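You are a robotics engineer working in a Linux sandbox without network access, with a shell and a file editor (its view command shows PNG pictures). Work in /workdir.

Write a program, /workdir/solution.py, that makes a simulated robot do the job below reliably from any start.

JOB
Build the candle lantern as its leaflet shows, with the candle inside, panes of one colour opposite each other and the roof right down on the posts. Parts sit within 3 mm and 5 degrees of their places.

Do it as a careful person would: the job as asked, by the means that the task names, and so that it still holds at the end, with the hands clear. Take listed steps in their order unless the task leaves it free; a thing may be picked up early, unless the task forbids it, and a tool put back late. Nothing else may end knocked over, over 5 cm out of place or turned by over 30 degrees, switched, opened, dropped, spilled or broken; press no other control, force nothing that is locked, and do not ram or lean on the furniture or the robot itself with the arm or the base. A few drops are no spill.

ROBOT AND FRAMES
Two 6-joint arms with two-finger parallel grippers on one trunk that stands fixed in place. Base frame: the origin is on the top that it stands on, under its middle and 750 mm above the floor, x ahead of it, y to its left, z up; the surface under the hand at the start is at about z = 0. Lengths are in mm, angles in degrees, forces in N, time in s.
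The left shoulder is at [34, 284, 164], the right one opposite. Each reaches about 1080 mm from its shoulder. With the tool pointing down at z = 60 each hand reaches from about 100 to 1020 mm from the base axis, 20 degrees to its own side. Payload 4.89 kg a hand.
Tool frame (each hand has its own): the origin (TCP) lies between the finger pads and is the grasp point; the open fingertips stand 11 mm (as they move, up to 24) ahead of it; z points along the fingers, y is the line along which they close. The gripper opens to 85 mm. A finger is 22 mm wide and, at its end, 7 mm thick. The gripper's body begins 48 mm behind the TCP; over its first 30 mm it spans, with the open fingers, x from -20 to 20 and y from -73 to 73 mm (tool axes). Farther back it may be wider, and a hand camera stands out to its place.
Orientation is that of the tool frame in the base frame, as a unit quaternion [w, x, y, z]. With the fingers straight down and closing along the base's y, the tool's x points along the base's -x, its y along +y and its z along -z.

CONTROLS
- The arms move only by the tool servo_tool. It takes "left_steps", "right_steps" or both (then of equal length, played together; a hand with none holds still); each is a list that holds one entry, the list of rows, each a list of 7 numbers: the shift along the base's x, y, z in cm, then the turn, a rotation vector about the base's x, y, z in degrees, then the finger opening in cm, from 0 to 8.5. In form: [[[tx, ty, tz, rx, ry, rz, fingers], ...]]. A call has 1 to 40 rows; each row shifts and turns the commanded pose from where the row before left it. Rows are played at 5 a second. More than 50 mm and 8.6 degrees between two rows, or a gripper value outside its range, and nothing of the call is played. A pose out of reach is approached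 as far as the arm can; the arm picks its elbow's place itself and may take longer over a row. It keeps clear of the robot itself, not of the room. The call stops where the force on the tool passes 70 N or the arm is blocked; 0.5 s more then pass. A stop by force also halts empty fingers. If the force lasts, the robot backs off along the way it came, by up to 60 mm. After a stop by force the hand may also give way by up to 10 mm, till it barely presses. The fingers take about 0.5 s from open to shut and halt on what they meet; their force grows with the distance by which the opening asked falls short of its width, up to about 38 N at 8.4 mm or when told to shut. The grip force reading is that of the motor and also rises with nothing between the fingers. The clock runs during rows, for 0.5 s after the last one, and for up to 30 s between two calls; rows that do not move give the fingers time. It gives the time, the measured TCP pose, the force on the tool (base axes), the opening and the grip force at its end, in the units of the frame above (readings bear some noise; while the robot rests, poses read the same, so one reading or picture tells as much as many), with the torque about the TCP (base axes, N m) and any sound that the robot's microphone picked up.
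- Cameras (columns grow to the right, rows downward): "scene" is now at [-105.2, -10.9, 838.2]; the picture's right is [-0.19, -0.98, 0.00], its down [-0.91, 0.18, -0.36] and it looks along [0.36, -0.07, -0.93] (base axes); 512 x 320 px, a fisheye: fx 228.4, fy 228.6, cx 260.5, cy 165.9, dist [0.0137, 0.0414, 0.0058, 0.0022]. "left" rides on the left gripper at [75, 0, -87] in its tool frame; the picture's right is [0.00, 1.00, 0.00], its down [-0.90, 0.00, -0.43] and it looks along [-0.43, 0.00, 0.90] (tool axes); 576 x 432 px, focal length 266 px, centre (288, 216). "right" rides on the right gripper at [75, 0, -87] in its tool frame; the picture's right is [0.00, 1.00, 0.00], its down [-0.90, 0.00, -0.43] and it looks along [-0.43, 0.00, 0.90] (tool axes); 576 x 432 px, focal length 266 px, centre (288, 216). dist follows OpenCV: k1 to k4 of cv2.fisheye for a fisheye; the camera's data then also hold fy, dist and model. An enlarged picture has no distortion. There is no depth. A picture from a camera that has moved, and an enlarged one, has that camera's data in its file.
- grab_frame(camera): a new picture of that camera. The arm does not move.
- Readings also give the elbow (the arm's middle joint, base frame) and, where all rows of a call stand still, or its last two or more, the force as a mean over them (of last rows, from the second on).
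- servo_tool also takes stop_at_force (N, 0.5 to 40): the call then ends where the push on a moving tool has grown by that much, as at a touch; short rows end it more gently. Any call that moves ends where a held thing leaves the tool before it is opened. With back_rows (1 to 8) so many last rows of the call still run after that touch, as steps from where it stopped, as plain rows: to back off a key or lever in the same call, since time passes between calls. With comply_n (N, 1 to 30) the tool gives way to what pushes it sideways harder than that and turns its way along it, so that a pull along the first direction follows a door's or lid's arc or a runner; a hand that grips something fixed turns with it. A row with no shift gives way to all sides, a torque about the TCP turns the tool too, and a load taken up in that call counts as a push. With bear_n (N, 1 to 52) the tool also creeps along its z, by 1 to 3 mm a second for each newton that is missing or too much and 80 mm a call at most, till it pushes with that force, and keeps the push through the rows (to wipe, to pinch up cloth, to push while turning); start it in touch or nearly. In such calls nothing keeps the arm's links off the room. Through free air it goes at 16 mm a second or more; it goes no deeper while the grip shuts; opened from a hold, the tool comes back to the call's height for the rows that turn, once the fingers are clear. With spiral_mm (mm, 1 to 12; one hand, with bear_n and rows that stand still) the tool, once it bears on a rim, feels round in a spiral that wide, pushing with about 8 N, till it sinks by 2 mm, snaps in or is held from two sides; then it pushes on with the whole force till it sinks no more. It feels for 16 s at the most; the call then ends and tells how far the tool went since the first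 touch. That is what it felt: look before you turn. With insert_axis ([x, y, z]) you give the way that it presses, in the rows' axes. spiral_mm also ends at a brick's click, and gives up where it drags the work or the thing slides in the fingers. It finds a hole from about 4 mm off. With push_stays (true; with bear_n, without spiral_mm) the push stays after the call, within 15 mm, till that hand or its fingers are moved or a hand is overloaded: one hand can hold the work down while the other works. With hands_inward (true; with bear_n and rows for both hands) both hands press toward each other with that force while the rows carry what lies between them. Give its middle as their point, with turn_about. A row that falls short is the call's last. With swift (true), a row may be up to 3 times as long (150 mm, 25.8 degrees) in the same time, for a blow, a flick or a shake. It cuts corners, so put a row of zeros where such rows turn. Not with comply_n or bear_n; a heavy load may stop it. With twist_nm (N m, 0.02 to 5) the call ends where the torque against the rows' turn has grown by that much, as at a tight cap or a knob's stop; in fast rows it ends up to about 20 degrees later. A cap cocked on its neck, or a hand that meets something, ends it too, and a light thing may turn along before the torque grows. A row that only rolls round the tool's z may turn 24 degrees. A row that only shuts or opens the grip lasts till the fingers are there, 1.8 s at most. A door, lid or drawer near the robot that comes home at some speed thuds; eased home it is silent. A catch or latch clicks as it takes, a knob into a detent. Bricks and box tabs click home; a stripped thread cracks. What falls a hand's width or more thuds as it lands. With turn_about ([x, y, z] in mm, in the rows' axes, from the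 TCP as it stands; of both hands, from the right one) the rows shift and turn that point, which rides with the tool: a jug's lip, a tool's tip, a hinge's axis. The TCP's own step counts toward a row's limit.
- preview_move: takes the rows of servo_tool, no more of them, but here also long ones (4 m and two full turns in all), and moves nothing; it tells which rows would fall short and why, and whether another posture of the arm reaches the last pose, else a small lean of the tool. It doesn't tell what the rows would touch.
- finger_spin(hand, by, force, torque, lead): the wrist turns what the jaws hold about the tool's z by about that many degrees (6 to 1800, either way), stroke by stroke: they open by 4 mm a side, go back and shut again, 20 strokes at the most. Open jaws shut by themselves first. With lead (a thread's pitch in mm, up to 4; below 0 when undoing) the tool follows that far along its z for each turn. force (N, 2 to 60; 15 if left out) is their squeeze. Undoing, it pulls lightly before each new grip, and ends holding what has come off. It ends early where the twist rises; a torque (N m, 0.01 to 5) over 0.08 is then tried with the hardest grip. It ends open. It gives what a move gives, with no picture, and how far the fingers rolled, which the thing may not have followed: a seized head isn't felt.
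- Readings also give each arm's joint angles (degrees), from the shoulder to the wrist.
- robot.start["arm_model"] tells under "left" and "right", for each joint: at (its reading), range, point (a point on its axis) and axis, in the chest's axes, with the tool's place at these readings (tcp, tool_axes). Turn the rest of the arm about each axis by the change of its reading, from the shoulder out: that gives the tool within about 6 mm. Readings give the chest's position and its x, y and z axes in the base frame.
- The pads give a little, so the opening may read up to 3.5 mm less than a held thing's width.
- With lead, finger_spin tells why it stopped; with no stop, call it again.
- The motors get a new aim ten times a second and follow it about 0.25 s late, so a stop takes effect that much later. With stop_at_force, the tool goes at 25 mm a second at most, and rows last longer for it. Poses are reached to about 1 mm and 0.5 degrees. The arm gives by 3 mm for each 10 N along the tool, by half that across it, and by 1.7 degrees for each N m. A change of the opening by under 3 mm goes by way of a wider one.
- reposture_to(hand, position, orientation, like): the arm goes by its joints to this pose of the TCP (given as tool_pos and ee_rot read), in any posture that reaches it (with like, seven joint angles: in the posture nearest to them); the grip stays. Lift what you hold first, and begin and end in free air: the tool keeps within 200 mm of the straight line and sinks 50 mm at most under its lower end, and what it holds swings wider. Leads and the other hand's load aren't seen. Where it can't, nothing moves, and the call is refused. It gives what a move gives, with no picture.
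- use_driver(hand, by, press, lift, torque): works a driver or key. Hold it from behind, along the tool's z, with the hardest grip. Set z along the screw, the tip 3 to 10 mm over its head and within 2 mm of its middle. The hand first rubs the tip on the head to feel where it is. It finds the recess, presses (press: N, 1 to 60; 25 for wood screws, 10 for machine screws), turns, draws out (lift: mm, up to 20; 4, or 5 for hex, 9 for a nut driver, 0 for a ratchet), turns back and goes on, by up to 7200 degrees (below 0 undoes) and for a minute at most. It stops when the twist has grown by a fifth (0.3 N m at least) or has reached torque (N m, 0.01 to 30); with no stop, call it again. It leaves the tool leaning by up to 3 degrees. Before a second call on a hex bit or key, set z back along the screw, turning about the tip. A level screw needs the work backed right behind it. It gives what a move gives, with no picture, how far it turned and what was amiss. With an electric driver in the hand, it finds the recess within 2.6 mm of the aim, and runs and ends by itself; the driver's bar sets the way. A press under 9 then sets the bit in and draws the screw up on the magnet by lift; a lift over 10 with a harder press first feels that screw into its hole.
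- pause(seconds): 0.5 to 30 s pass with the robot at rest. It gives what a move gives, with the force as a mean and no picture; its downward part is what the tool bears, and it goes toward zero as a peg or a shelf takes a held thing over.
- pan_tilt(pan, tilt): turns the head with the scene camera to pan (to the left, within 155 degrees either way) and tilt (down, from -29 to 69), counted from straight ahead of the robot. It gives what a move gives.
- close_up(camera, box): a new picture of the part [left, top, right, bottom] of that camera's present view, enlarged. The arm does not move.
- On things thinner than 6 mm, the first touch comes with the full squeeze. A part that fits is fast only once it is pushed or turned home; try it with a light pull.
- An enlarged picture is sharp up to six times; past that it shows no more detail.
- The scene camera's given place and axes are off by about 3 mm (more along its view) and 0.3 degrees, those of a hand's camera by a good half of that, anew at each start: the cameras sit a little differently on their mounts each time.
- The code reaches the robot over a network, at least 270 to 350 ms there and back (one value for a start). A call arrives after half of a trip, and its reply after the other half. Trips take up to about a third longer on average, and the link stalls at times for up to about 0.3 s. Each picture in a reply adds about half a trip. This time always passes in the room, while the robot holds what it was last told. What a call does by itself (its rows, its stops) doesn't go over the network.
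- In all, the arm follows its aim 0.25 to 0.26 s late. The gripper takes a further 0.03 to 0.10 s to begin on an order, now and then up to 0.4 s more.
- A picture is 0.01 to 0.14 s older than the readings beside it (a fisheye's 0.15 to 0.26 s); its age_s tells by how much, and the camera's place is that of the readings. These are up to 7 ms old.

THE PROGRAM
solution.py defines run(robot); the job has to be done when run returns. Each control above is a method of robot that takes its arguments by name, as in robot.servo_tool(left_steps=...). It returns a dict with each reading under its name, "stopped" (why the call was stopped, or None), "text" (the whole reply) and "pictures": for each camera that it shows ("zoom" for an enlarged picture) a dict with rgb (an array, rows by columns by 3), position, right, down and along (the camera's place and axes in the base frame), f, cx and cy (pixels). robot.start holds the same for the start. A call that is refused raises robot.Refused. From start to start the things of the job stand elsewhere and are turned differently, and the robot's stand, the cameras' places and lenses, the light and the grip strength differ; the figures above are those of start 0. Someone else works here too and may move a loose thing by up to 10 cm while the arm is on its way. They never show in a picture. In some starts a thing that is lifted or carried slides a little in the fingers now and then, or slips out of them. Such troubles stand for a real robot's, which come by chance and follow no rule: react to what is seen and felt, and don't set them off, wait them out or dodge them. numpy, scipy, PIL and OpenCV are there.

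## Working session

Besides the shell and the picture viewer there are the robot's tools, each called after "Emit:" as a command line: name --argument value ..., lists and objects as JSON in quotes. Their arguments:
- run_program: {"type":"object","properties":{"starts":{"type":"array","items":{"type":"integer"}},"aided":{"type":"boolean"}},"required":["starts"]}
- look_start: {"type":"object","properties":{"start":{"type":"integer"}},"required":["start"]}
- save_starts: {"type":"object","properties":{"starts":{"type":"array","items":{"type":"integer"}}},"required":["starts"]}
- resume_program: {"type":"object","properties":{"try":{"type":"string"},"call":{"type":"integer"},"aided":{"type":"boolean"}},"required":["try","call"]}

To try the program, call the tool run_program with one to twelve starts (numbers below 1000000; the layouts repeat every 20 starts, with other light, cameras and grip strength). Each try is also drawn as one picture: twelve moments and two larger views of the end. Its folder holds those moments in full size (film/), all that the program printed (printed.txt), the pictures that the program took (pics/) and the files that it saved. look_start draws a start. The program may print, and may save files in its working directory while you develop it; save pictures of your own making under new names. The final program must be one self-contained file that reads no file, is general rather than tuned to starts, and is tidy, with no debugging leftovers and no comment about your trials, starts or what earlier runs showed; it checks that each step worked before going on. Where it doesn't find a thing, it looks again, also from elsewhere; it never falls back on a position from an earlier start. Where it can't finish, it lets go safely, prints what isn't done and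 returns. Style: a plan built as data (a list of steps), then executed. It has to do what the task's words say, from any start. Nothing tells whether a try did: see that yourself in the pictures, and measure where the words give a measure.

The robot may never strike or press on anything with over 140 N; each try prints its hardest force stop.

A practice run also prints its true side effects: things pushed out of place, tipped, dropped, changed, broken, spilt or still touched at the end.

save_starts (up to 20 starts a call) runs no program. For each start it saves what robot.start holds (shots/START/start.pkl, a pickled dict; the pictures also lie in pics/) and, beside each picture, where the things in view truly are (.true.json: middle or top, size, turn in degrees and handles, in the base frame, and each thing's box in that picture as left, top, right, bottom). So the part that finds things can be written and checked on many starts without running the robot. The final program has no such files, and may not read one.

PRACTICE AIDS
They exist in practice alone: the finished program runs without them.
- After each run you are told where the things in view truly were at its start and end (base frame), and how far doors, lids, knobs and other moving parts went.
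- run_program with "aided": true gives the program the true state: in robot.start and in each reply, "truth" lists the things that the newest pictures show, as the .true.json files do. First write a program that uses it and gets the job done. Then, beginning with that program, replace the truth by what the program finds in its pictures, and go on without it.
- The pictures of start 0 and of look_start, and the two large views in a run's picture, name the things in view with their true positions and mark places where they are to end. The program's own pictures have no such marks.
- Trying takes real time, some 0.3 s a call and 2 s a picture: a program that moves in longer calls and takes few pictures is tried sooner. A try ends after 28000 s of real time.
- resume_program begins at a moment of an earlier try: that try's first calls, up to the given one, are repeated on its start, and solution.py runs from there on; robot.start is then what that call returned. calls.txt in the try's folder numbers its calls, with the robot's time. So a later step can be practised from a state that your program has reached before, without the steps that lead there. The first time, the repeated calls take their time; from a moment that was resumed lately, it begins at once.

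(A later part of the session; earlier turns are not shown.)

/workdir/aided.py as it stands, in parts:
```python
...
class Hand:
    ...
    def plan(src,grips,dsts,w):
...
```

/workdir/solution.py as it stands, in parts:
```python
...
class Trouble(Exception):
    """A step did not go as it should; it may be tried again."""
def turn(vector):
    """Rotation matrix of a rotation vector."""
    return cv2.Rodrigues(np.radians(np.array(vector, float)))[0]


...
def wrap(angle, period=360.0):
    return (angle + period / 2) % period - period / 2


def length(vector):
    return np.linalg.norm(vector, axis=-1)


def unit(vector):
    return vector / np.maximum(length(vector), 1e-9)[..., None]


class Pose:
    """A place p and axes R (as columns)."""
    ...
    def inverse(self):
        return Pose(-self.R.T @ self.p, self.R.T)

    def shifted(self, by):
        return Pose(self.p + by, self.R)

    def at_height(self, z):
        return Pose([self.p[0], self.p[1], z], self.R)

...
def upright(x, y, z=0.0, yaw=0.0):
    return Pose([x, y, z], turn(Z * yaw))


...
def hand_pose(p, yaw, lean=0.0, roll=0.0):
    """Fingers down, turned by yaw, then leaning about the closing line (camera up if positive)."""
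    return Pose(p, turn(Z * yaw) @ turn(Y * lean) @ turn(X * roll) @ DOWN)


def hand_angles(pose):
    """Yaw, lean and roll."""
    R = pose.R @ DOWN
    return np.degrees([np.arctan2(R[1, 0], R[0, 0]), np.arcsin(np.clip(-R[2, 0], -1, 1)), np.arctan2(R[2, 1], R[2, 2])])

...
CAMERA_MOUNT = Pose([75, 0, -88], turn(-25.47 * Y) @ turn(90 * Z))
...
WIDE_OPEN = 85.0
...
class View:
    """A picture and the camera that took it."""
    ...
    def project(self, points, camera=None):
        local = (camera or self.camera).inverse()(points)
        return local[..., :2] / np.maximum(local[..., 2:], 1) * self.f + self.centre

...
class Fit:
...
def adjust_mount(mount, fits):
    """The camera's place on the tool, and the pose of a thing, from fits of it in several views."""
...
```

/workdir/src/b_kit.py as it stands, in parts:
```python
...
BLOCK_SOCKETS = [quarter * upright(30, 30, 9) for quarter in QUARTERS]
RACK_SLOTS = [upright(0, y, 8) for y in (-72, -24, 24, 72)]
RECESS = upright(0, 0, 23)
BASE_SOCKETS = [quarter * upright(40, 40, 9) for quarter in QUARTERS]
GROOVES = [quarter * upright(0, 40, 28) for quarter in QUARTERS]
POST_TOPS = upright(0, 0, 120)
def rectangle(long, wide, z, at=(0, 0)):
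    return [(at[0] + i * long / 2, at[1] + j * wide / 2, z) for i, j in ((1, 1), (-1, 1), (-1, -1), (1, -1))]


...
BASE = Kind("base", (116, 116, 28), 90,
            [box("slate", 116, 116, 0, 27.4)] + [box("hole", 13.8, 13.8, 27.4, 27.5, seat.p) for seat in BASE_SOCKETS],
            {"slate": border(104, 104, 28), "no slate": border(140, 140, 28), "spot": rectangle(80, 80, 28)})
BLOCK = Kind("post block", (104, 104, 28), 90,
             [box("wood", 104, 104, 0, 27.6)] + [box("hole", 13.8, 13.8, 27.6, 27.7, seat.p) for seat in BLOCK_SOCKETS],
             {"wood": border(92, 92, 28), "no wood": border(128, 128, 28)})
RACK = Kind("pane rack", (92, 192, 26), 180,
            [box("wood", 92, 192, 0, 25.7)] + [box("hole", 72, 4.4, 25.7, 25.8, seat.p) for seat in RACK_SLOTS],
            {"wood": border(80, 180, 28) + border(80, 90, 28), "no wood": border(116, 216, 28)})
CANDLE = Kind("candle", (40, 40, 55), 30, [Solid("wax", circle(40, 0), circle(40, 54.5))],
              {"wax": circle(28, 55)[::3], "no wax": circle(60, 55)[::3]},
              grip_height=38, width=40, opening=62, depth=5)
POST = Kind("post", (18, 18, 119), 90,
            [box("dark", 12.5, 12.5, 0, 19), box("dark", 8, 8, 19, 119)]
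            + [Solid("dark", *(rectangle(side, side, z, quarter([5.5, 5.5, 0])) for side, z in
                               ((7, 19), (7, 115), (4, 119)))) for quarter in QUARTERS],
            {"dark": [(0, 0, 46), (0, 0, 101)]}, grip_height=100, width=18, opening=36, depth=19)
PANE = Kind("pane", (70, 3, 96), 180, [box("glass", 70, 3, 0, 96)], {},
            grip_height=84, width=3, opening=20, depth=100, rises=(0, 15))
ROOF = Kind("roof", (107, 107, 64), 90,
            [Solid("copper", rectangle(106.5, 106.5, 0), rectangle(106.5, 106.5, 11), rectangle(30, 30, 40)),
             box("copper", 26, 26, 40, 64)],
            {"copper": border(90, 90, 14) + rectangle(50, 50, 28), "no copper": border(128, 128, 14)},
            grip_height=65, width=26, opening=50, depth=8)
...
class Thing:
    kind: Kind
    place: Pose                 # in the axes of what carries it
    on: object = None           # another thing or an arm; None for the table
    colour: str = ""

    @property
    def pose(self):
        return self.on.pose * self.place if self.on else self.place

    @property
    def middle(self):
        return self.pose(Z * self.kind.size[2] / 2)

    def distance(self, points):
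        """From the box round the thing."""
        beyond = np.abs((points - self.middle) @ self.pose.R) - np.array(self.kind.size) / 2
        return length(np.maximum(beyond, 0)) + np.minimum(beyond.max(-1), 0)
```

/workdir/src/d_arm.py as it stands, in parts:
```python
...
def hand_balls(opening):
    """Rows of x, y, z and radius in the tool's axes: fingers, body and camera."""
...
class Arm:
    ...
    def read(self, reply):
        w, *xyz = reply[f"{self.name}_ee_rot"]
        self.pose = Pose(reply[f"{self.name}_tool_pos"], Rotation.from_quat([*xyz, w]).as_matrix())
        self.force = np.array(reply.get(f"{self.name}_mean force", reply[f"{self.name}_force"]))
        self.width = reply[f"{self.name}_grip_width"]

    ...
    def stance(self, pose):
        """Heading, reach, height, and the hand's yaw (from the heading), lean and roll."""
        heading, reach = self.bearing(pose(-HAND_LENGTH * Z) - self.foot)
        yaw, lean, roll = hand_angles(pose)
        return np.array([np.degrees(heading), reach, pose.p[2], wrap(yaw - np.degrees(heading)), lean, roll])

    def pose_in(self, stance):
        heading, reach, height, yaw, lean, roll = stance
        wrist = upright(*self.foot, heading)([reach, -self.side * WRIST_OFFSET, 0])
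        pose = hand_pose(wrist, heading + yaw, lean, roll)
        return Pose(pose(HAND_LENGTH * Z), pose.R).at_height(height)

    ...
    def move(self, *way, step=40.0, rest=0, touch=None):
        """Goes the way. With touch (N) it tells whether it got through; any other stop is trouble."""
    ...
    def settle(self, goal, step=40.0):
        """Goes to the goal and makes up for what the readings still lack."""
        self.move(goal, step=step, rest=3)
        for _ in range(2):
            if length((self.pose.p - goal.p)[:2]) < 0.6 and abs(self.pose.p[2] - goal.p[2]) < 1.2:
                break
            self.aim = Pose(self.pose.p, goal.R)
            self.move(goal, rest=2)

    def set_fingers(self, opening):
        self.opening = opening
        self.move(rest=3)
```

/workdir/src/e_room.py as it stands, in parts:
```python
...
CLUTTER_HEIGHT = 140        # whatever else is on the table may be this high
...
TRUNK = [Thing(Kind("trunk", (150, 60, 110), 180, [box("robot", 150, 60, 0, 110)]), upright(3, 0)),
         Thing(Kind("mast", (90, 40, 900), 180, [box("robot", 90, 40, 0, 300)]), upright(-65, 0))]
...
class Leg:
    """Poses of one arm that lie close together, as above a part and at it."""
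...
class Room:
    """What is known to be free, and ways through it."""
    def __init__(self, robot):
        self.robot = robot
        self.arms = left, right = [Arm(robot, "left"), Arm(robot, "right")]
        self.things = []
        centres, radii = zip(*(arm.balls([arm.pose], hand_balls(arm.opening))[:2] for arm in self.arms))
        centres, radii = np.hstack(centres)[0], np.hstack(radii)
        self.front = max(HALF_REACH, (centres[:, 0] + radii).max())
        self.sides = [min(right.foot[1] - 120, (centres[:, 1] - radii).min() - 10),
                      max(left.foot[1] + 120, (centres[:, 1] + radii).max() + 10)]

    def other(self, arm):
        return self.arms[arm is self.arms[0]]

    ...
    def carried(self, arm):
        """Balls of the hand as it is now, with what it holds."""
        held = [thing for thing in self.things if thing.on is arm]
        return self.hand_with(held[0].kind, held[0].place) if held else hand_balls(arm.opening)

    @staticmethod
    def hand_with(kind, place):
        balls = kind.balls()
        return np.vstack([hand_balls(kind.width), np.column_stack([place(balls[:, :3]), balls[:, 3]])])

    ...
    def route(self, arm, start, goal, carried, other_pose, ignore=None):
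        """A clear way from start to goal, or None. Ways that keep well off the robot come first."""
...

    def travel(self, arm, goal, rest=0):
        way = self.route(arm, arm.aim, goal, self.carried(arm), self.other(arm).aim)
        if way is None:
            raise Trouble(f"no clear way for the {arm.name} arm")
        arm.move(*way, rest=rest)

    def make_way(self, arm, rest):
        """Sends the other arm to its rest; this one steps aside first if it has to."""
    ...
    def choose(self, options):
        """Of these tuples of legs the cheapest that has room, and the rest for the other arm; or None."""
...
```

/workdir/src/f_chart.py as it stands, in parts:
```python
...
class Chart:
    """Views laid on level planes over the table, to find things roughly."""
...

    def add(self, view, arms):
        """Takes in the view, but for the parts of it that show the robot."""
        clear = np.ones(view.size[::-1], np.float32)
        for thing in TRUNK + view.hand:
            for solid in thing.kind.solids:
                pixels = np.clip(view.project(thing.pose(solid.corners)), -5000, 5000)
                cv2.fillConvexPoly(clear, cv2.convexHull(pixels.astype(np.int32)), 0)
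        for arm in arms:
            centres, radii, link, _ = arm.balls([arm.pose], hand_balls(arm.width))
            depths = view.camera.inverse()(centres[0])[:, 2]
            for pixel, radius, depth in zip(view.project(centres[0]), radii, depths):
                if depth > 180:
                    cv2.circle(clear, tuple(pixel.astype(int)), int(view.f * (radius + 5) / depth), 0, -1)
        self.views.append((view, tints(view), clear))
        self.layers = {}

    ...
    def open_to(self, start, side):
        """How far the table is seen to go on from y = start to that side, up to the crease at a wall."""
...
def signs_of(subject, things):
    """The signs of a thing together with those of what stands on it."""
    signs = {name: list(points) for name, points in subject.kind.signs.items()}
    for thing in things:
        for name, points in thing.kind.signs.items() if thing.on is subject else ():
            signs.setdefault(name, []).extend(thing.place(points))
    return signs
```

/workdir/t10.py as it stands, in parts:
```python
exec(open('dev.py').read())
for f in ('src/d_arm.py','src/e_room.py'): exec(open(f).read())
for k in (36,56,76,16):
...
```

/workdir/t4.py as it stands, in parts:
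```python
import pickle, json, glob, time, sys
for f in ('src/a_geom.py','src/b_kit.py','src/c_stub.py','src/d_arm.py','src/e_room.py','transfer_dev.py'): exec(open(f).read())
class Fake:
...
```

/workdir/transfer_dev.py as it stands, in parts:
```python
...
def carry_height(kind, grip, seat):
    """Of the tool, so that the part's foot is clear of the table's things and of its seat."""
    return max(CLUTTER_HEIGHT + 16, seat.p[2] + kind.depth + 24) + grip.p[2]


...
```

```bash
cd /workdir && python3 - <<'E'
def sub(f,a,b,n=1):
    s=open(f).read(); assert a in s,(f,a); open(f,'w').write(s.replace(a,b,n))
sub('src/d_arm.py','''            if length((self.pose.p - goal.p)[:2]) < 0.6 and abs(self.pose.p[2] - goal.p[2]) < 1.2:
                break
            self.aim = Pose(self.pose.p, goal.R)
''','''            if (length((self.pose([0 * Z, 90 * Z]) - goal([0 * Z, 90 * Z])) / [0.6, 0.6, 1.2]) < 1).all():
                break
            self.aim = self.pose
''')
sub('src/b_kit.py','''    place: Pose                 # in the axes of what carries it
    on: object = None           # another thing or an arm; None for the table
    colour: str = ""
''','''    place: Pose = None          # in the axes of what carries it; None until it is found
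    on: object = None           # another thing or an arm; None for the table
    colour: str = ""

    @property
    def found(self):
        return self.place is not None and getattr(self.on, "found", True)
''')
sub('src/b_kit.py','''    def distance(self, points):''','''    @property
    def corners(self):
        long, wide, high = self.kind.size
        return self.pose(rectangle(long, wide, 0) + rectangle(long, wide, high))

    def distance(self, points):''')
sub('src/e_room.py','''        self.things = []
''','''        self.base, block, rack = Thing(BASE), Thing(BLOCK), Thing(RACK)
        self.kit = [self.base, block, rack, Thing(CANDLE), Thing(ROOF)]
        self.kit += [Thing(POST, seat, block) for seat in BLOCK_SOCKETS] + [Thing(PANE, seat, rack) for seat in RACK_SLOTS]
''')
sub('src/e_room.py','''    def other(self, arm):''','''    @property
    def things(self):
        return [thing for thing in self.kit if thing.found]

    def held(self, arm):
        return next((thing for thing in self.kit if thing.on is arm), None)

    def other(self, arm):''')
sub('src/e_room.py','''        held = [thing for thing in self.things if thing.on is arm]
        return self.hand_with(held[0].kind, held[0].place) if held else hand_balls(arm.opening)
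''','''        held = self.held(arm)
        return self.hand_with(held.kind, held.place) if held else hand_balls(arm.opening)
''')
sub('src/e_room.py','''    def travel(self, arm, goal, rest=0):
        way = self.route(arm, arm.aim, goal, self.carried(arm), self.other(arm).aim)
        if way is None:
            raise Trouble(f"no clear way for the {arm.name} arm")
        arm.move(*way, rest=rest)
''','''    def go_if_clear(self, arm, goal):
        way = self.route(arm, arm.aim, goal, self.carried(arm), self.other(arm).aim)
        return way is not None and arm.move(*way, rest=3)

    def travel(self, arm, goal):
        if not self.go_if_clear(arm, goal):
            raise Trouble(f"no clear way for the {arm.name} arm")

    def spread(self, heading, reach, z, lean):
        """Takes both arms to this stance, as far as there is a clear way."""
        goals = {arm: arm.pose_in([-arm.side * heading, reach, z, 0, lean, 0]) for arm in self.arms}
        for arm in self.arms * 2:
            if arm.aim is not goals[arm]:
                self.go_if_clear(arm, goals[arm])
''')
sub('src/f_chart.py','''    signs = {name: list(points) for name, points in subject.kind.signs.items()}
    for thing in things:
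        for name, points in thing.kind.signs.items() if thing.on is subject else ():
            signs.setdefault(name, []).extend(thing.place(points))
    return signs
''','''    riders, signs = [thing for thing in things if thing.on is subject], {}
    for name, points in subject.kind.signs.items():
        for point in points:
            if all(length((rider.place.p - point)[:2]) > 8 for rider in riders):
                signs.setdefault(name, []).append(point)
    for rider in riders:
        for name, points in rider.kind.signs.items():
            signs.setdefault(name, []).extend(rider.place(points))
    return signs
''')
sub('src/f_chart.py','''    def add(self, view, arms):
        """Takes in the view, but for the parts of it that show the robot."""
        clear = np.ones(view.size[::-1], np.float32)
        for thing in TRUNK + view.hand:''','''    def add(self, view, arms, held=()):
        """Takes in the view, but for the parts of it that show the robot and what it holds."""
        clear = np.ones(view.size[::-1], np.float32)
        for thing in TRUNK + view.hand + [thing for thing in held if view.camera.inverse()(thing.corners)[:, 2].min() > 5]:''')
E
cat > src/g_eyes.py <<'E'

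# ---------------------------------------------------------------- keeping track of the things

SURE = 0.55                 # so much of a thing's outline has to be where it should be
# Stances to look over the table from, one after the other: heading towards the other arm, reach, height, lean.
LOOKOUTS = [(0, 404, 430, 28), (-12, 400, 400, 0), (-35, 400, 430, 28), (0, 440, 500, 40)]
# Views of the base that settle how a camera sits on its hand: yaws to choose from, distance, offset in the picture.
MOUNT_VIEWS = [((0, 15, -15), 270, 0), ((75, 60, 45, 90, 30), 270, 0.25), ((-75, -60, -45, -90, -30), 270, 0.25),
               ((0, 15, -15), 250, -0.35)]


def on_table(thing, span):
    """Spans for the fit of a thing that can only slide and turn on the table."""
    return [span, span, 0, 0, 0, 0 if thing.kind is CANDLE else span]


def merit(found):
    return found.support * min(1, len(found.edges.points) / 40) if found.edges else 0


class Eyes:
    """Keeps the room's things where the cameras show them."""

    def __init__(self, room):
        self.room, self.robot = room, room.robot

    def look(self, arm, *things):
        """A view from the hand, enlarged on these things."""
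        if not things:
            return View(self.robot.grab_frame(camera=arm.name)["pictures"][arm.name], arm)
        whole = View(self.robot.start["pictures"][arm.name], arm)
        corners = [thing.corners for thing in self.room.things if thing in things or thing.on in things]
        pixels = np.clip(whole.project(np.vstack(corners)), 0, whole.size)
        half = whole.size / 2 * np.clip(((np.ptp(pixels, axis=0) + 40) / whole.size).max(), 0.4, 1)
        middle = np.clip((pixels.min(0) + pixels.max(0)) / 2, half, whole.size - half)
        frame = [int(value) for value in (*(middle - half), *(middle + half))]
        return View(self.robot.close_up(camera=arm.name, box=frame)["pictures"]["zoom"], arm)

    def overview(self):
        """The middle of the head camera's view, which shows the table."""
        return View(self.robot.close_up(camera="scene", box=[156, 50, 356, 250])["pictures"]["zoom"])

    def survey(self, wanted):
        """Finds what stands on the table, looking from more and more places until the wanted things are found."""
        room, chart = self.room, Chart()
        self.robot.pan_tilt(pan=0, tilt=69)
        for lookout in LOOKOUTS:
            room.spread(*lookout)
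            held = [room.held(arm) for arm in room.arms if room.held(arm)]
            for view in [self.look(arm) for arm in room.arms] + [self.overview()]:
                chart.add(view, room.arms, held)
            room.sides = [chart.open_to(y, side) for y, side in zip(room.sides, (-1, 1))]
            missing = [thing for thing in room.kit if not thing.on and not self.locate(thing, chart) and wanted(thing)]
            if not missing and self.tell_colours(chart):
                return
        raise Trouble(f"cannot find the {missing[0].kind.name}" if missing else "cannot tell the panes' colours")

    def locate(self, thing, chart):
        """Puts the thing where the chart's views show it, and tells whether they do."""
        kept, kit = thing.place, self.room.kit
        others = [other for other in self.room.things if other is not thing and not other.on]

        def seen_at(pose, span):
            thing.place = pose
            if any(other.distance(thing.middle) < 0 for other in others):
                return Fit(pose)
            return max((fit(view, self.room.things, thing, on_table(thing, span)) for view, *_ in chart.views), key=merit)

        found = seen_at(kept, 3) if kept else Fit(kept)
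        if merit(found) < 0.7:
            yaws = np.arange(0, thing.kind.symmetry, 6) - thing.kind.symmetry / 2 + (kept.yaw if kept else 0)
            places = chart.places(signs_of(thing, kit), yaws, kept and (kept.p, 140))
            fits = [(seen_at(pose, 12), score) for pose, score in places if score > 0.4]
            found = max(fits, key=lambda pair: merit(pair[0]) + pair[1], default=[found])[0]
        thing.place = found.pose if merit(found) > 0.65 else kept
        return merit(found) > 0.65

    def tell_colours(self, chart):
        """The two warmer of the panes are the amber ones. Tells whether the colours are known."""
        panes = [thing for thing in self.room.kit if thing.kind is PANE]
        if not panes[0].colour:
            warmth = np.array([chart.warmth(pane) for pane in panes])
            if not np.diff(np.sort(warmth))[1] > 0.2 or np.isnan(warmth).any():
                return False
            for pane, value in zip(panes, warmth):
                pane.colour = "amber" if value > np.median(warmth) else "blue"
        return True

    def track(self, view, thing):
        """Measures anew where the thing stands."""
        near, far = (fit(view, self.room.things, thing, on_table(thing, span)) for span in (2.5, 8))
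        found = far if far.support > near.support + 0.08 else near
        if found.support < SURE:
            raise Trouble(f"the {thing.kind.name} is not where it was")
        thing.place = found.pose

    def follow_slide(self, view, part):
        """Measures how far the held part has slid along the fingers."""
        arm = part.on
        found = fit(view, self.room.things, part, [0, 0, 18, 0, 0, 0], arm.pose, ends=part.kind is PANE)
        place = arm.pose.inverse() * found.pose
        if found.support > 0.45 and place.p[2] - part.place.p[2] > 2.5:
            part.place = place

    def calibrate(self, arm):
        """Finds how the camera sits on the hand, from views of the base on several sides."""
        room, base, views = self.room, self.room.base, []
        for yaws, distance, offset in MOUNT_VIEWS:
            target = CAMERA_MOUNT(unit(np.array([offset, -0.12, 1])) * distance)
            options = []
            for (i, yaw), (j, lean) in itertools.product(enumerate(yaws), enumerate((15, 5, 25, 35))):
                pose = hand_pose(base.pose(28 * Z), yaw, lean) * Pose(-target)
                cost = 2 * i + 3 * j + 0.03 * abs(arm.stance(pose)[1] - 420)
                options.append([Leg(arm, [pose], hand_balls(WIDE_OPEN), cost)])
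            choice = room.choose(options)
            if choice:
                room.make_way(arm, choice[1])
                room.travel(arm, choice[0][0].poses[0])
                views.append(self.look(arm, base))
        for span in (8, 2) if len(views) > 1 else ():
            for view in views:
                view.camera = view.tool * arm.mount
            fits = [fit(view, room.things, base, on_table(base, span)) for view in views]
            fits = [found for found in fits if found.support > SURE]
            if len(fits) < max(2, len(views) - 1):
                raise Trouble("the base is not where it was")
            arm.mount, base.place = adjust_mount(CAMERA_MOUNT, fits)
        arm.calibrated = True
E
cat > src/h_work.py <<'E'

# ---------------------------------------------------------------- taking and placing

LOOK_HEIGHT = 185           # of the tool, to look at a part before going down to it
CLEAR_HEIGHT = 360
LEANS = (0, 8, 16, 24, 32, -8, -16, -24, -32)
# Where a part does not go into its seat it is tried so far aside: along and across the fingers' pads.
PROBES = [(0, 0), (1.5, 0), (-1.5, 0), (0, 1.5), (0, -1.5), (3, 0), (-3, 0)]
ATTEMPTS = 5


class Jam(Trouble):
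    """A part does not go into its seat."""


def carry_height(kind, hold, seat):
    """Of the tool, so that the part's foot is clear of the table's things and of its seat."""
    return max(CLUTTER_HEIGHT + 16, seat.p[2] + kind.depth + 24) + hold.p[2]


def holds_on(kind):
    """Poses of the tool on a part of this kind, each with its cost."""
    return [(hand_pose(Z * (kind.grip_height + rise + abs(lean) * (0.2 if kind is ROOF else 0)), 0, lean),
             abs(lean) * (1 if lean > 0 else 1.5) + rise) for lean, rise in itertools.product(LEANS, kind.rises)]


def legs_to(arm, part, holder, seats, hold, heights, cost=0):
    """Legs down to the part in each of these seats, from each side; their notes are seat and hold."""
    legs = []
    for seat, yaw in itertools.product(seats, range(0, 360, part.kind.symmetry)):
        place = seat * upright(0, 0, 0, yaw)
        pose = Thing(part.kind, place, holder).pose * hold
        _, reach, _, twist, _, _ = arm.stance(pose)
        if abs(hand_angles(pose)[0]) < 125:
            poses = [pose.at_height(heights[0]), pose.shifted(40 * Z), pose.shifted(-2 * Z), pose.at_height(heights[1])]
            strain = 0.05 * abs(hand_angles(pose)[0]) + 0.03 * abs(twist) + 0.05 * abs(reach - 420)
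            legs.append(Leg(arm, poses, hand_balls(part.kind.opening), cost + strain, 2, part, (place, hold)))
    return legs


def gripped(arm, kind):
    return max(kind.width - 3.5, 1.2) < arm.width < kind.width + 2.5


class Builder:
    """Carries out the steps of the plan."""

    def __init__(self, robot):
        self.room = Room(robot)
        self.eyes, self.base = Eyes(self.room), self.room.base
        self.built = []
        self.origin = None          # holder and seat that the part in hand came from

    def carry_out(self, step):
        for attempt in range(ATTEMPTS):
            try:
                if attempt or not self.built:
                    self.take_stock()
                return self.transfer(step)
            except Trouble as trouble:
                print(f"{step.text}: {trouble}")
        raise Trouble(f"it failed {ATTEMPTS} times")

    def take_stock(self):
        """Takes the hands up and finds where everything is."""
        for arm in self.room.arms:
            self.back_off(arm)
        needed = [part.on or part for part in self.room.kit if part.kind.width and part not in self.built]
        self.eyes.survey(lambda thing: thing is self.base or thing in needed)
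        for arm in self.room.arms:
            if not arm.calibrated:
                self.eyes.calibrate(arm)

    def back_off(self, arm):
        """Takes the hand straight up, and notes if it has lost its part."""
        arm.move(arm.aim.at_height(max(arm.aim.p[2], CLEAR_HEIGHT)), step=25)
        part = self.room.held(arm)
        if part and not gripped(arm, part.kind):
            part.on = part.place = None
        if not self.room.held(arm):
            arm.opening = WIDE_OPEN

    def transfer(self, step):
        room, kind = self.room, step.kind
        seats = [seat for seat in step.seats if all(length(seat.p - part.place.p) > 1 for part in self.built)]
        parts = [part for part in room.kit if (part.kind, part.colour) == (kind, step.colour) and part not in self.built]
        for part in sorted(parts, key=lambda part: not isinstance(part.on, Arm)):
            choice = room.choose(self.options(part, seats))
            if choice:
                break
        else:
            raise Trouble("no arm has room for it")
        legs, rest = choice
        arm = legs[0].arm
        room.make_way(arm, rest)
        if part.on is not arm:
            self.take(arm, part, *legs[0].note)
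        try:
            self.put(arm, part, self.base, legs[-1].note[0])
        except Jam:
            self.put(arm, part, *self.origin)
            raise
        self.check(arm, part)
        self.built.append(part)

    def options(self, part, seats):
        """Legs to take the part, unless it is in hand, and to put it into one of the seats."""
        def puts(arm, hold):
            return legs_to(arm, part, self.base, seats, hold, [carry_height(part.kind, hold, seats[0])] * 2)

        if isinstance(part.on, Arm):
            return [[leg] for leg in puts(part.on, part.place.inverse())]
        options = []
        for arm, (hold, cost) in itertools.product(self.room.arms, holds_on(part.kind)):
            heights = [LOOK_HEIGHT, carry_height(part.kind, hold, seats[0])]
            options += itertools.product(legs_to(arm, part, part.on, [part.place], hold, heights, cost), puts(arm, hold))
        return options

    def lower(self, arm, goal):
        """Goes down through what should be free air, feeling for anything in the way."""
        if not arm.move(goal, step=5, touch=8):
            raise Trouble(f"the {arm.name} hand met something on its way down")
        arm.settle(goal)

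    def take(self, arm, part, place, hold):
        kind, holder = part.kind, part.on or part
        part.place, arm.opening = place, WIDE_OPEN
        self.room.travel(arm, (part.pose * hold).at_height(LOOK_HEIGHT))
        for rise in (45, 0):
            self.eyes.track(self.eyes.look(arm, holder), holder)
            arm.opening = kind.opening
            self.lower(arm, (part.pose * hold).shifted(rise * Z))
        self.eyes.track(self.eyes.look(arm, holder), holder)
        arm.set_fingers(0)
        if not gripped(arm, kind):
            arm.set_fingers(kind.opening)
            raise Trouble(f"the fingers missed the {kind.name}")
        grip = part.pose.inverse() * arm.pose       # the fingers centre the part and square it up
        self.origin = part.on, part.place
        part.on, part.place = arm, hand_pose(grip.p * [1, 0, 1], 0, hand_angles(grip)[1]).inverse()
        arm.move(arm.aim.shifted(25 * Z), step=10)

    def put(self, arm, part, holder, seat):
        kind = part.kind

        def goal():
            return Thing(kind, seat, holder).pose * part.place.inverse()

        def inspect():
            if not gripped(arm, kind):
                raise Trouble(f"the {kind.name} has left the fingers")
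            in_sight = [holder] if holder and kind is not ROOF else []
            view = self.eyes.look(arm, part, *in_sight)
            self.eyes.follow_slide(view, part)
            for thing in in_sight:
                self.eyes.track(view, thing)

        height = carry_height(kind, part.place.inverse(), seat)
        arm.move(arm.aim.at_height(max(height, arm.aim.p[2])), step=30)
        self.room.travel(arm, goal().at_height(height))
        inspect()
        for probe in PROBES:
            self.lower(arm, goal().shifted((kind.depth + 15) * Z))
            inspect()
            if self.insert(arm, kind, goal().shifted(turn(Z * hand_angles(goal())[0]) @ [*probe, 0])):
                break
            arm.move(arm.aim.at_height(goal().p[2] + kind.depth + 15), step=10)
        else:
            raise Jam(f"the {kind.name} does not go into its seat")
        arm.set_fingers(kind.opening)
        part.on, part.place = holder, seat
        arm.move(arm.aim.shifted(50 * Z), step=15)
        arm.opening = WIDE_OPEN
        arm.move(arm.aim.at_height(max(LOOK_HEIGHT + 15, arm.aim.p[2] + 25)), rest=3)

    @staticmethod
    def insert(arm, kind, goal):
        """Lowers the held part until it bears, and tells whether it does so at the bottom of its seat."""
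        if not arm.move(goal.shifted((kind.depth + 4) * Z), step=4, touch=8):
            return False
        arm.settle(arm.aim)
        stages = [(kind.depth - 7, 1.5, 8 if kind is PANE else 14), (5, 5, 12), (-10, 1.5, 10)]
        if all(arm.move(goal.shifted(rise * Z), step=step, touch=force)
               for rise, step, force in stages if rise < arm.aim.p[2] - goal.p[2]):
            raise Trouble(f"the {kind.name} found nothing to bear on")
        return arm.pose.p[2] - goal.p[2] < min(0.6 * kind.depth, 25)

    def check(self, arm, part):
        """Looks from above the lantern whether the part sits in its place."""
        self.room.go_if_clear(arm, arm.aim.shifted((self.base.pose.p - part.pose.p) * [1, 1, 0]))
        view = self.eyes.look(arm, self.base)
        if part.kind is not ROOF:
            self.eyes.track(view, self.base)
        found = fit(view, self.room.things, part, [2, 2, 8, 0, 0, 0])
        if found.support < 0.45:
            raise Trouble(f"the {part.kind.name} is not seen in its place")
        if found.pose.p[2] - part.pose.p[2] > 4:
            part.place = self.base.pose.inverse() * found.pose
            raise Trouble(f"the {part.kind.name} is not right down")

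    def withdraw(self):
        """Puts back what is still in hand and takes the hands clear."""
        for arm in self.room.arms:
            try:
                self.back_off(arm)
                if self.room.held(arm):
                    self.put(arm, self.room.held(arm), *self.origin)
                    self.back_off(arm)
            except Trouble as trouble:
                print(f"Clearing the {arm.name} hand: {trouble}")
E
cat > src/i_plan.py <<'E'


# ---------------------------------------------------------------- the plan

@dataclass
class Step:
    text: str
    kind: Kind
    seats: list             # in the base's axes; any free one will do
    colour: str = ""


PLAN = [Step("candle into the round recess", CANDLE, [RECESS]),
        *(Step(f"post {n} into a corner socket", POST, BASE_SOCKETS) for n in (1, 2, 3, 4)),
        *(Step(f"amber pane {n} between the posts", PANE, GROOVES[0::2], "amber") for n in (1, 2)),
        *(Step(f"blue pane {n} between the posts", PANE, GROOVES[1::2], "blue") for n in (1, 2)),
        Step("roof down on the posts", ROOF, [POST_TOPS])]


def run(robot):
    builder, steps = Builder(robot), list(PLAN)
    try:
        while steps:
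            builder.carry_out(steps[0])
            steps.pop(0)
        print("The lantern is built.")
    except Trouble as trouble:
        print(f"Giving up, as {trouble}. Not done: " + "; ".join(step.text for step in steps))
    builder.withdraw()
E
cat > dbg.py <<'E'


# ======== debug layer ========
import pickle, time, traceback
LOG=[]; NOTES=[]; CTX={'tag':'','room':None,'step':''}
TN={'lantern base':BASE,'post block':BLOCK,'pane block':RACK,'lantern candle':CANDLE,'lantern roof':ROOF,'lantern post':POST,'lantern pane':PANE}
def note(*a):
    s=' '.join(str(np.round(x,1)) if isinstance(x,(np.ndarray,float)) else str(x) for x in a)
    NOTES.append(f"[{len(LOG)-1} t={CTX.get('t',0):.0f}] "+s)
class Spy:
    def __init__(s,r): s.r=r; s.start=r.start; s.Refused=r.Refused
    def __getattr__(s,n):
        f=getattr(s.r,n)
        def call(**k):
            rep=f(**k); CTX['t']=rep.get('t',CTX.get('t',0))
            if n in('grab_frame','close_up'):
                room=CTX['room']; pic=list(rep['pictures'].values())[0]
                h={a.name:a for a in room.arms}.get(k['camera'])
                d={q:v for q,v in pic.items() if q!='rgb'}; d['png']=cv2.imencode('.jpg',pic['rgb'],[1,96])[1]
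                things=[(t.kind.name,t.colour,t.pose.p,t.pose.R,'arm' if isinstance(t.on,Arm) else t.on and t.on.kind.name) for t in room.things]
                LOG.append(dict(tag=CTX['tag'],step=CTX['step'],hand=h and h.name,tool=h and (h.pose.p,h.pose.R),width=h and h.width,pic=d,truth=rep.get('truth',[]),things=things,
                    arms=[(a.pose.p,a.pose.R) for a in room.arms],mount=h and (h.mount.p,h.mount.R),keys=list(rep)[:40] if len(LOG)<4 else None))
            elif n=='servo_tool' and rep['stopped'] and 'as much as was asked' not in rep['stopped']: note('STOPPED',rep['stopped'][:150])
            return rep
        return call
def true_of(t):
    c=[u for u in LOG[-1]['truth'] if TN.get(u['name']) is t.kind] if LOG else []
    return min(c,key=lambda u:length(u['centre']-t.middle)) if c else None
def err(t,R=np.eye(3)):
    u=true_of(t)
    return 'unseen' if u is None else f"{np.round((t.middle-u['centre'])@R,1)} yaw {wrap(t.pose.yaw-u['yaw'],t.kind.symmetry)*(t.kind is not CANDLE):.1f} tilt {u['tilt']}"
def wrap_method(cls,name,before=None,after=None,static=False):
    f=getattr(cls,name)
    def g(*a,**k):
        old=CTX['tag']
        if before: before(*a,**k)
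        try: r=f(*a,**k)
        finally: CTX['tag']=old
        if after: after(r,*a,**k)
        return r
    setattr(cls,name,staticmethod(g) if static else g)
def tag(s):
    def b(*a,**k): CTX['tag']=s
    return b
_fit=fit; FITS=[]
def fit(*a,**k):
    r=_fit(*a,**k); FITS.append(r); del FITS[:-4]; return r
wrap_method(Eyes,'survey',tag('survey'),lambda r,s,*a:note('survey',s.room.sides,[(t.kind.name[-4:],np.round(t.pose.p[:2]).tolist(),round(t.pose.yaw)) for t in s.room.things if not t.on],[t.colour[:1] for t in s.room.kit if t.kind is PANE]))
wrap_method(Eyes,'calibrate',tag('cal'),lambda r,s,arm:note('cal',arm.name,(CAMERA_MOUNT.inverse()*arm.mount).p,[round(float(f.support),2) for f in FITS],err(s.room.base)))
_track=Eyes.track
def track(s,view,t):
    p=t.place
    try: _track(s,view,t)
    finally: note(' track',CTX['tag'],t.kind.name[-5:],[round(float(f.support),2) for f in FITS[-2:]],len(FITS[-1].edges.points) if FITS[-1].edges else 0,'moved',float(length(t.place.p-p.p)),'err',err(t,turn(Z*hand_angles(view.tool)[0])))
Eyes.track=track
_slide=Eyes.follow_slide
def slide(s,view,t):
    u=true_of(t); R=view.tool.R; e0=u and (u['centre']-t.middle)@R; p=t.pose.p; _slide(s,view,t); f=FITS[-1]
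    note(' slide',t.kind.name,'lean',round(hand_angles(view.tool)[1]),'true',e0,'tilt',u and u['tilt'],'fit',float((f.pose.p-p)@R[:,2]),round(float(f.support),2),'used',float(length(t.pose.p-p)),'w',t.on.width)
Eyes.follow_slide=slide
def b_take(s,arm,part,place,hold):
    CTX['tag']='take'; note('TAKE',part.kind.name,arm.name,part.pose.p[:2],np.round(hand_angles(Thing(part.kind,place,part.on).pose*hold)),'h',hold.p[2])
wrap_method(Builder,'take',b_take)
wrap_method(Builder,'put',tag('put'))
wrap_method(Builder,'check',tag('check'),lambda r,s,arm,part:note(' check',part.kind.name,round(float(FITS[-1].support),2),FITS[-1].pose.p-part.pose.p,'err',err(part)))
wrap_method(Builder,'insert',None,lambda r,arm,kind,goal:note(' insert' if r else ' JAM',kind.name,(arm.pose.p-goal.p)@turn(Z*hand_angles(goal)[0]),arm.force),static=True)
def b_step(s,step): CTX['step']=step.text
wrap_method(Builder,'carry_out',b_step)
_init=Room.__init__
def init(s,robot): _init(s,robot); CTX['room']=s
Room.__init__=init
_print=print
def print(*a): note('PRINT',*a); _print(*a)
_run=run
def run(robot):
    try: _run(Spy(robot))
    except Exception: note(traceback.format_exc()); _print(traceback.format_exc()[-600:])
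    finally:
        note('cpu',time.process_time())
        pickle.dump(LOG,open('log.pkl','wb')); open('notes.txt','w').write('\n'.join(NOTES)+'\n')
E
cat > mk.sh <<'E'
#!/bin/bash
cd /workdir; cat src/*.py > final.py
if [ "$1" = final ]; then cp final.py solution.py; else cat final.py dbg.py $1 > solution.py; fi
python3 -c "exec(open('solution.py').read())" && wc final.py
E
chmod +x mk.sh; ./mk.sh; python3 -m pyflakes final.py 2>&1 | head
```

```text
 1207  7079 58795 final.py
python3.13: No module named pyflakes
```

Emit:
run_program --starts '[100,102,103,107]' --aided true

```text
start 100: the program ran to its end; ended at 776 s after 443 calls; force stops 0; side effects: none; picture: runs/018_start100/film.png
truly, at the start (base frame, mm): lantern base middle [313.0, -35.0, 14.0], turned 158.0 degrees; lantern post middle [357.0, 99.0, 69.0], turned -91.0 degrees; lantern post middle [358.0, 159.0, 69.0], turned -91.0 degrees; lantern post middle [298.0, 159.0, 69.0], turned -91.0 degrees; lantern post middle [297.0, 99.0, 69.0], turned -91.0 degrees; lantern pane middle [225.0, -298.0, 56.0], turned -82.0 degrees; lantern pane middle [320.0, -286.0, 56.0], turned -82.0 degrees; lantern pane middle [272.0, -292.0, 56.0], turned -82.0 degrees; lantern candle middle [188.0, -136.0, 28.0], turned -6.0 degrees; lantern roof middle [154.0, 138.0, 32.0], turned 171.0 degrees; lantern leaflet middle [595.0, -35.0, 133.0], turned -89.0 degrees; post block middle [328.0, 129.0, 14.0], turned -91.0 degrees
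truly, at the end (base frame, mm): lantern base middle [313.0, -35.0, 14.0], turned 158.0 degrees; lantern post middle [335.0, -87.0, 69.0], turned -112.0 degrees; lantern post middle [291.0, 17.0, 69.0], turned -111.0 degrees; lantern post middle [261.0, -58.0, 69.0], turned -112.0 degrees; lantern post middle [366.0, -13.0, 69.0], turned -112.0 degrees; lantern pane middle [328.0, 2.0, 76.0], turned -22.0 degrees; lantern pane middle [276.0, -21.0, 76.0], turned -112.0 degrees; lantern pane middle [298.0, -73.0, 76.0], turned -22.0 degrees; lantern candle middle [313.0, -36.0, 51.0], turned -31.0 degrees; lantern roof middle [313.0, -34.0, 152.0], turned 68.0 degrees; wick rod middle [369.0, 366.0, 71.0], turned 90.0 degrees; wick rod middle [313.0, 368.0, 71.0], turned 90.0 degrees; wick rod middle [367.0, 422.0, 71.0], turned 90.0 degrees; wick rod middle [311.0, 422.0, 71.0], turned 90.0 degrees; post block middle [328.0, 129.0, 14.0], turned -91.0 degrees; lantern leaflet middle [595.0, -35.0, 133.0], turned -89.0 degrees
blue pane 1 between the posts: the base is not where it was
blue pane 1 between the posts: the base is not where it was
blue pane 1 between the posts: the base is not where it was
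The lantern is built.

start 102: the program ran to its end; ended at 734 s after 419 calls; force stops 0; side effects: none; picture: runs/018_start102/film.png
truly, at the start (base frame, mm): lantern base middle [387.0, -57.0, 14.0], turned 111.0 degrees; lantern post middle [402.0, 104.0, 69.0], turned -80.0 degrees; lantern post middle [392.0, 163.0, 69.0], turned -80.0 degrees; lantern post middle [333.0, 153.0, 69.0], turned -80.0 degrees; lantern post middle [343.0, 94.0, 69.0], turned -80.0 degrees; lantern pane middle [310.0, -305.0, 56.0], turned -116.0 degrees; lantern pane middle [353.0, -326.0, 56.0], turned -116.0 degrees; lantern pane middle [440.0, -367.0, 56.0], turned -116.0 degrees; lantern pane middle [397.0, -347.0, 56.0], turned -116.0 degrees; lantern candle middle [200.0, -170.0, 28.0], turned 65.0 degrees; lantern roof middle [174.0, 33.0, 32.0], turned 38.0 degrees; lantern leaflet middle [610.0, -52.0, 133.0], turned -88.0 degrees; pane block middle [375.0, -336.0, 13.0], turned -116.0 degrees; wick rod middle [419.0, 316.0, 71.0], turned 90.0 degrees; post block middle [367.0, 128.0, 14.0], turned -80.0 degrees; rod block middle [390.0, 345.0, 20.0], turned -90.0 degrees
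truly, at the end (base frame, mm): lantern base middle [387.0, -57.0, 14.0], turned 111.0 degrees; lantern post middle [439.0, -80.0, 69.0], turned -69.0 degrees; lantern post middle [336.0, -34.0, 69.0], turned -68.0 degrees; lantern post middle [410.0, -5.0, 69.0], turned -69.0 degrees; lantern post middle [364.0, -109.0, 69.0], turned -69.0 degrees; lantern pane middle [373.0, -20.0, 76.0], turned -159.0 degrees; lantern pane middle [401.0, -94.0, 76.0], turned -159.0 degrees; lantern pane middle [350.0, -71.0, 76.0], turned 111.0 degrees; lantern candle middle [386.0, -57.0, 51.0], turned 67.0 degrees; lantern roof middle [386.0, -56.0, 152.0], turned 21.0 degrees; wick rod middle [363.0, 318.0, 71.0], turned 90.0 degrees; wick rod middle [419.0, 316.0, 71.0], turned 90.0 degrees; wick rod middle [361.0, 372.0, 71.0], turned 90.0 degrees; wick rod middle [417.0, 372.0, 71.0], turned 90.0 degrees; lantern leaflet middle [610.0, -52.0, 133.0], turned -88.0 degrees; post block middle [367.0, 129.0, 14.0], turned -80.0 degrees
candle into the round recess: the candle is not where it was
candle into the round recess: the candle is not where it was
blue pane 2 between the posts: the base is not where it was
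The lantern is built.

start 103: the program ran to its end; ended at 917 s after 561 calls; force stops 0; side effects: la pane1 is still touched; picture: runs/018_start103/film.png
truly, at the start (base frame, mm): lantern base middle [170.0, 19.0, 14.0], turned 77.0 degrees; lantern post middle [348.0, 179.0, 69.0], turned -85.0 degrees; lantern post middle [343.0, 239.0, 69.0], turned -85.0 degrees; lantern post middle [283.0, 234.0, 69.0], turned -85.0 degrees; lantern post middle [288.0, 174.0, 69.0], turned -85.0 degrees; lantern pane middle [171.0, -254.0, 56.0], turned -69.0 degrees; lantern pane middle [216.0, -236.0, 56.0], turned -69.0 degrees; lantern pane middle [305.0, -202.0, 56.0], turned -69.0 degrees; lantern pane middle [261.0, -219.0, 56.0], turned -69.0 degrees; lantern candle middle [51.0, -165.0, 28.0], turned 172.0 degrees; lantern roof middle [174.0, 211.0, 32.0], turned 80.0 degrees; lantern leaflet middle [463.0, -86.0, 133.0], turned -91.0 degrees; post block middle [315.0, 206.0, 14.0], turned -85.0 degrees; wick rod middle [211.0, 472.0, 71.0], turned 90.0 degrees; rod block middle [240.0, 445.0, 20.0], turned -90.0 degrees; pane block middle [238.0, -228.0, 13.0], turned -69.0 degrees
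truly, at the end (base frame, mm): lantern base middle [170.0, 19.0, 14.0], turned 77.0 degrees; lantern post middle [140.0, 67.0, 69.0], turned -103.0 degrees; lantern post middle [122.0, -11.0, 69.0], turned -104.0 degrees; lantern post middle [199.0, -29.0, 69.0], turned -104.0 degrees; lantern post middle [218.0, 49.0, 69.0], turned -103.0 degrees; lantern pane middle [161.0, -20.0, 76.0], turned -13.0 degrees; lantern pane middle [133.0, 29.0, 198.0], turned -104.0 degrees; lantern pane middle [180.0, 58.0, 76.0], turned -14.0 degrees; lantern pane middle [261.0, -219.0, 56.0], turned -69.0 degrees; lantern candle middle [169.0, 19.0, 51.0], turned -127.0 degrees; lantern roof middle [174.0, 211.0, 32.0], turned 80.0 degrees; post block middle [316.0, 206.0, 14.0], turned -85.0 degrees; pane block middle [238.0, -228.0, 13.0], turned -69.0 degrees; wick rod middle [269.0, 416.0, 71.0], turned 90.0 degrees; lantern leaflet middle [463.0, -86.0, 133.0], turned -91.0 degrees; wick rod middle [213.0, 418.0, 71.0], turned 90.0 degrees
blue pane 1 between the posts: the base is not where it was
blue pane 1 between the posts: the base is not where it was
blue pane 1 between the posts: the pane is not right down
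blue pane 1 between the posts: the pane does not go into its seat
blue pane 1 between the posts: the base is not where it was
Giving up, as it failed 5 times. Not done: blue pane 1 between the posts; blue pane 2 between the posts; roof down on the posts
Clearing the right hand: the base is not where it was

start 107: the program ran to its end; ended at 838 s after 462 calls; force stops 0; side effects: none; picture: runs/018_start107/film.png
truly, at the start (base frame, mm): lantern base middle [284.0, -32.0, 14.0], turned 49.0 degrees; lantern post middle [413.0, 101.0, 69.0], turned -112.0 degrees; lantern post middle [436.0, 156.0, 69.0], turned -112.0 degrees; lantern post middle [380.0, 179.0, 69.0], turned -112.0 degrees; lantern post middle [358.0, 123.0, 69.0], turned -112.0 degrees; lantern pane middle [288.0, -209.0, 56.0], turned -125.0 degrees; lantern pane middle [328.0, -237.0, 56.0], turned -125.0 degrees; lantern pane middle [407.0, -292.0, 56.0], turned -125.0 degrees; lantern pane middle [367.0, -264.0, 56.0], turned -125.0 degrees; lantern candle middle [160.0, -69.0, 28.0], turned -28.0 degrees; lantern roof middle [143.0, 151.0, 32.0], turned -58.0 degrees; lantern leaflet middle [585.0, -56.0, 133.0], turned -92.0 degrees; pane block middle [348.0, -251.0, 13.0], turned -125.0 degrees; post block middle [397.0, 140.0, 14.0], turned -112.0 degrees; wick rod middle [369.0, 416.0, 71.0], turned 90.0 degrees; wick rod middle [367.0, 472.0, 71.0], turned 90.0 degrees
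truly, at the end (base frame, mm): lantern base middle [284.0, -32.0, 14.0], turned 49.0 degrees; lantern post middle [288.0, -88.0, 69.0], turned -131.0 degrees; lantern post middle [280.0, 25.0, 69.0], turned -130.0 degrees; lantern post middle [228.0, -36.0, 69.0], turned -131.0 degrees; lantern post middle [341.0, -28.0, 69.0], turned -131.0 degrees; lantern pane middle [258.0, -62.0, 76.0], turned 140.0 degrees; lantern pane middle [254.0, -7.0, 76.0], turned -131.0 degrees; lantern pane middle [310.0, -2.0, 76.0], turned 139.0 degrees; lantern pane middle [315.0, -59.0, 76.0], turned -131.0 degrees; lantern candle middle [284.0, -32.0, 51.0], turned -54.0 degrees; lantern roof middle [143.0, 151.0, 32.0], turned -58.0 degrees; wick rod middle [369.0, 416.0, 71.0], turned 90.0 degrees; wick rod middle [313.0, 418.0, 71.0], turned 90.0 degrees; wick rod middle [367.0, 472.0, 71.0], turned 90.0 degrees; wick rod middle [311.0, 472.0, 71.0], turned 90.0 degrees; post block middle [396.0, 139.0, 14.0], turned -113.0 degrees
blue pane 2 between the posts: the base is not where it was
blue pane 2 between the posts: the base is not where it was
blue pane 2 between the posts: the base is not where it was
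blue pane 2 between the posts: the base is not where it was
blue pane 2 between the posts: the base is not where it was
Giving up, as it failed 5 times. Not done: blue pane 2 between the posts; roof down on the posts
```

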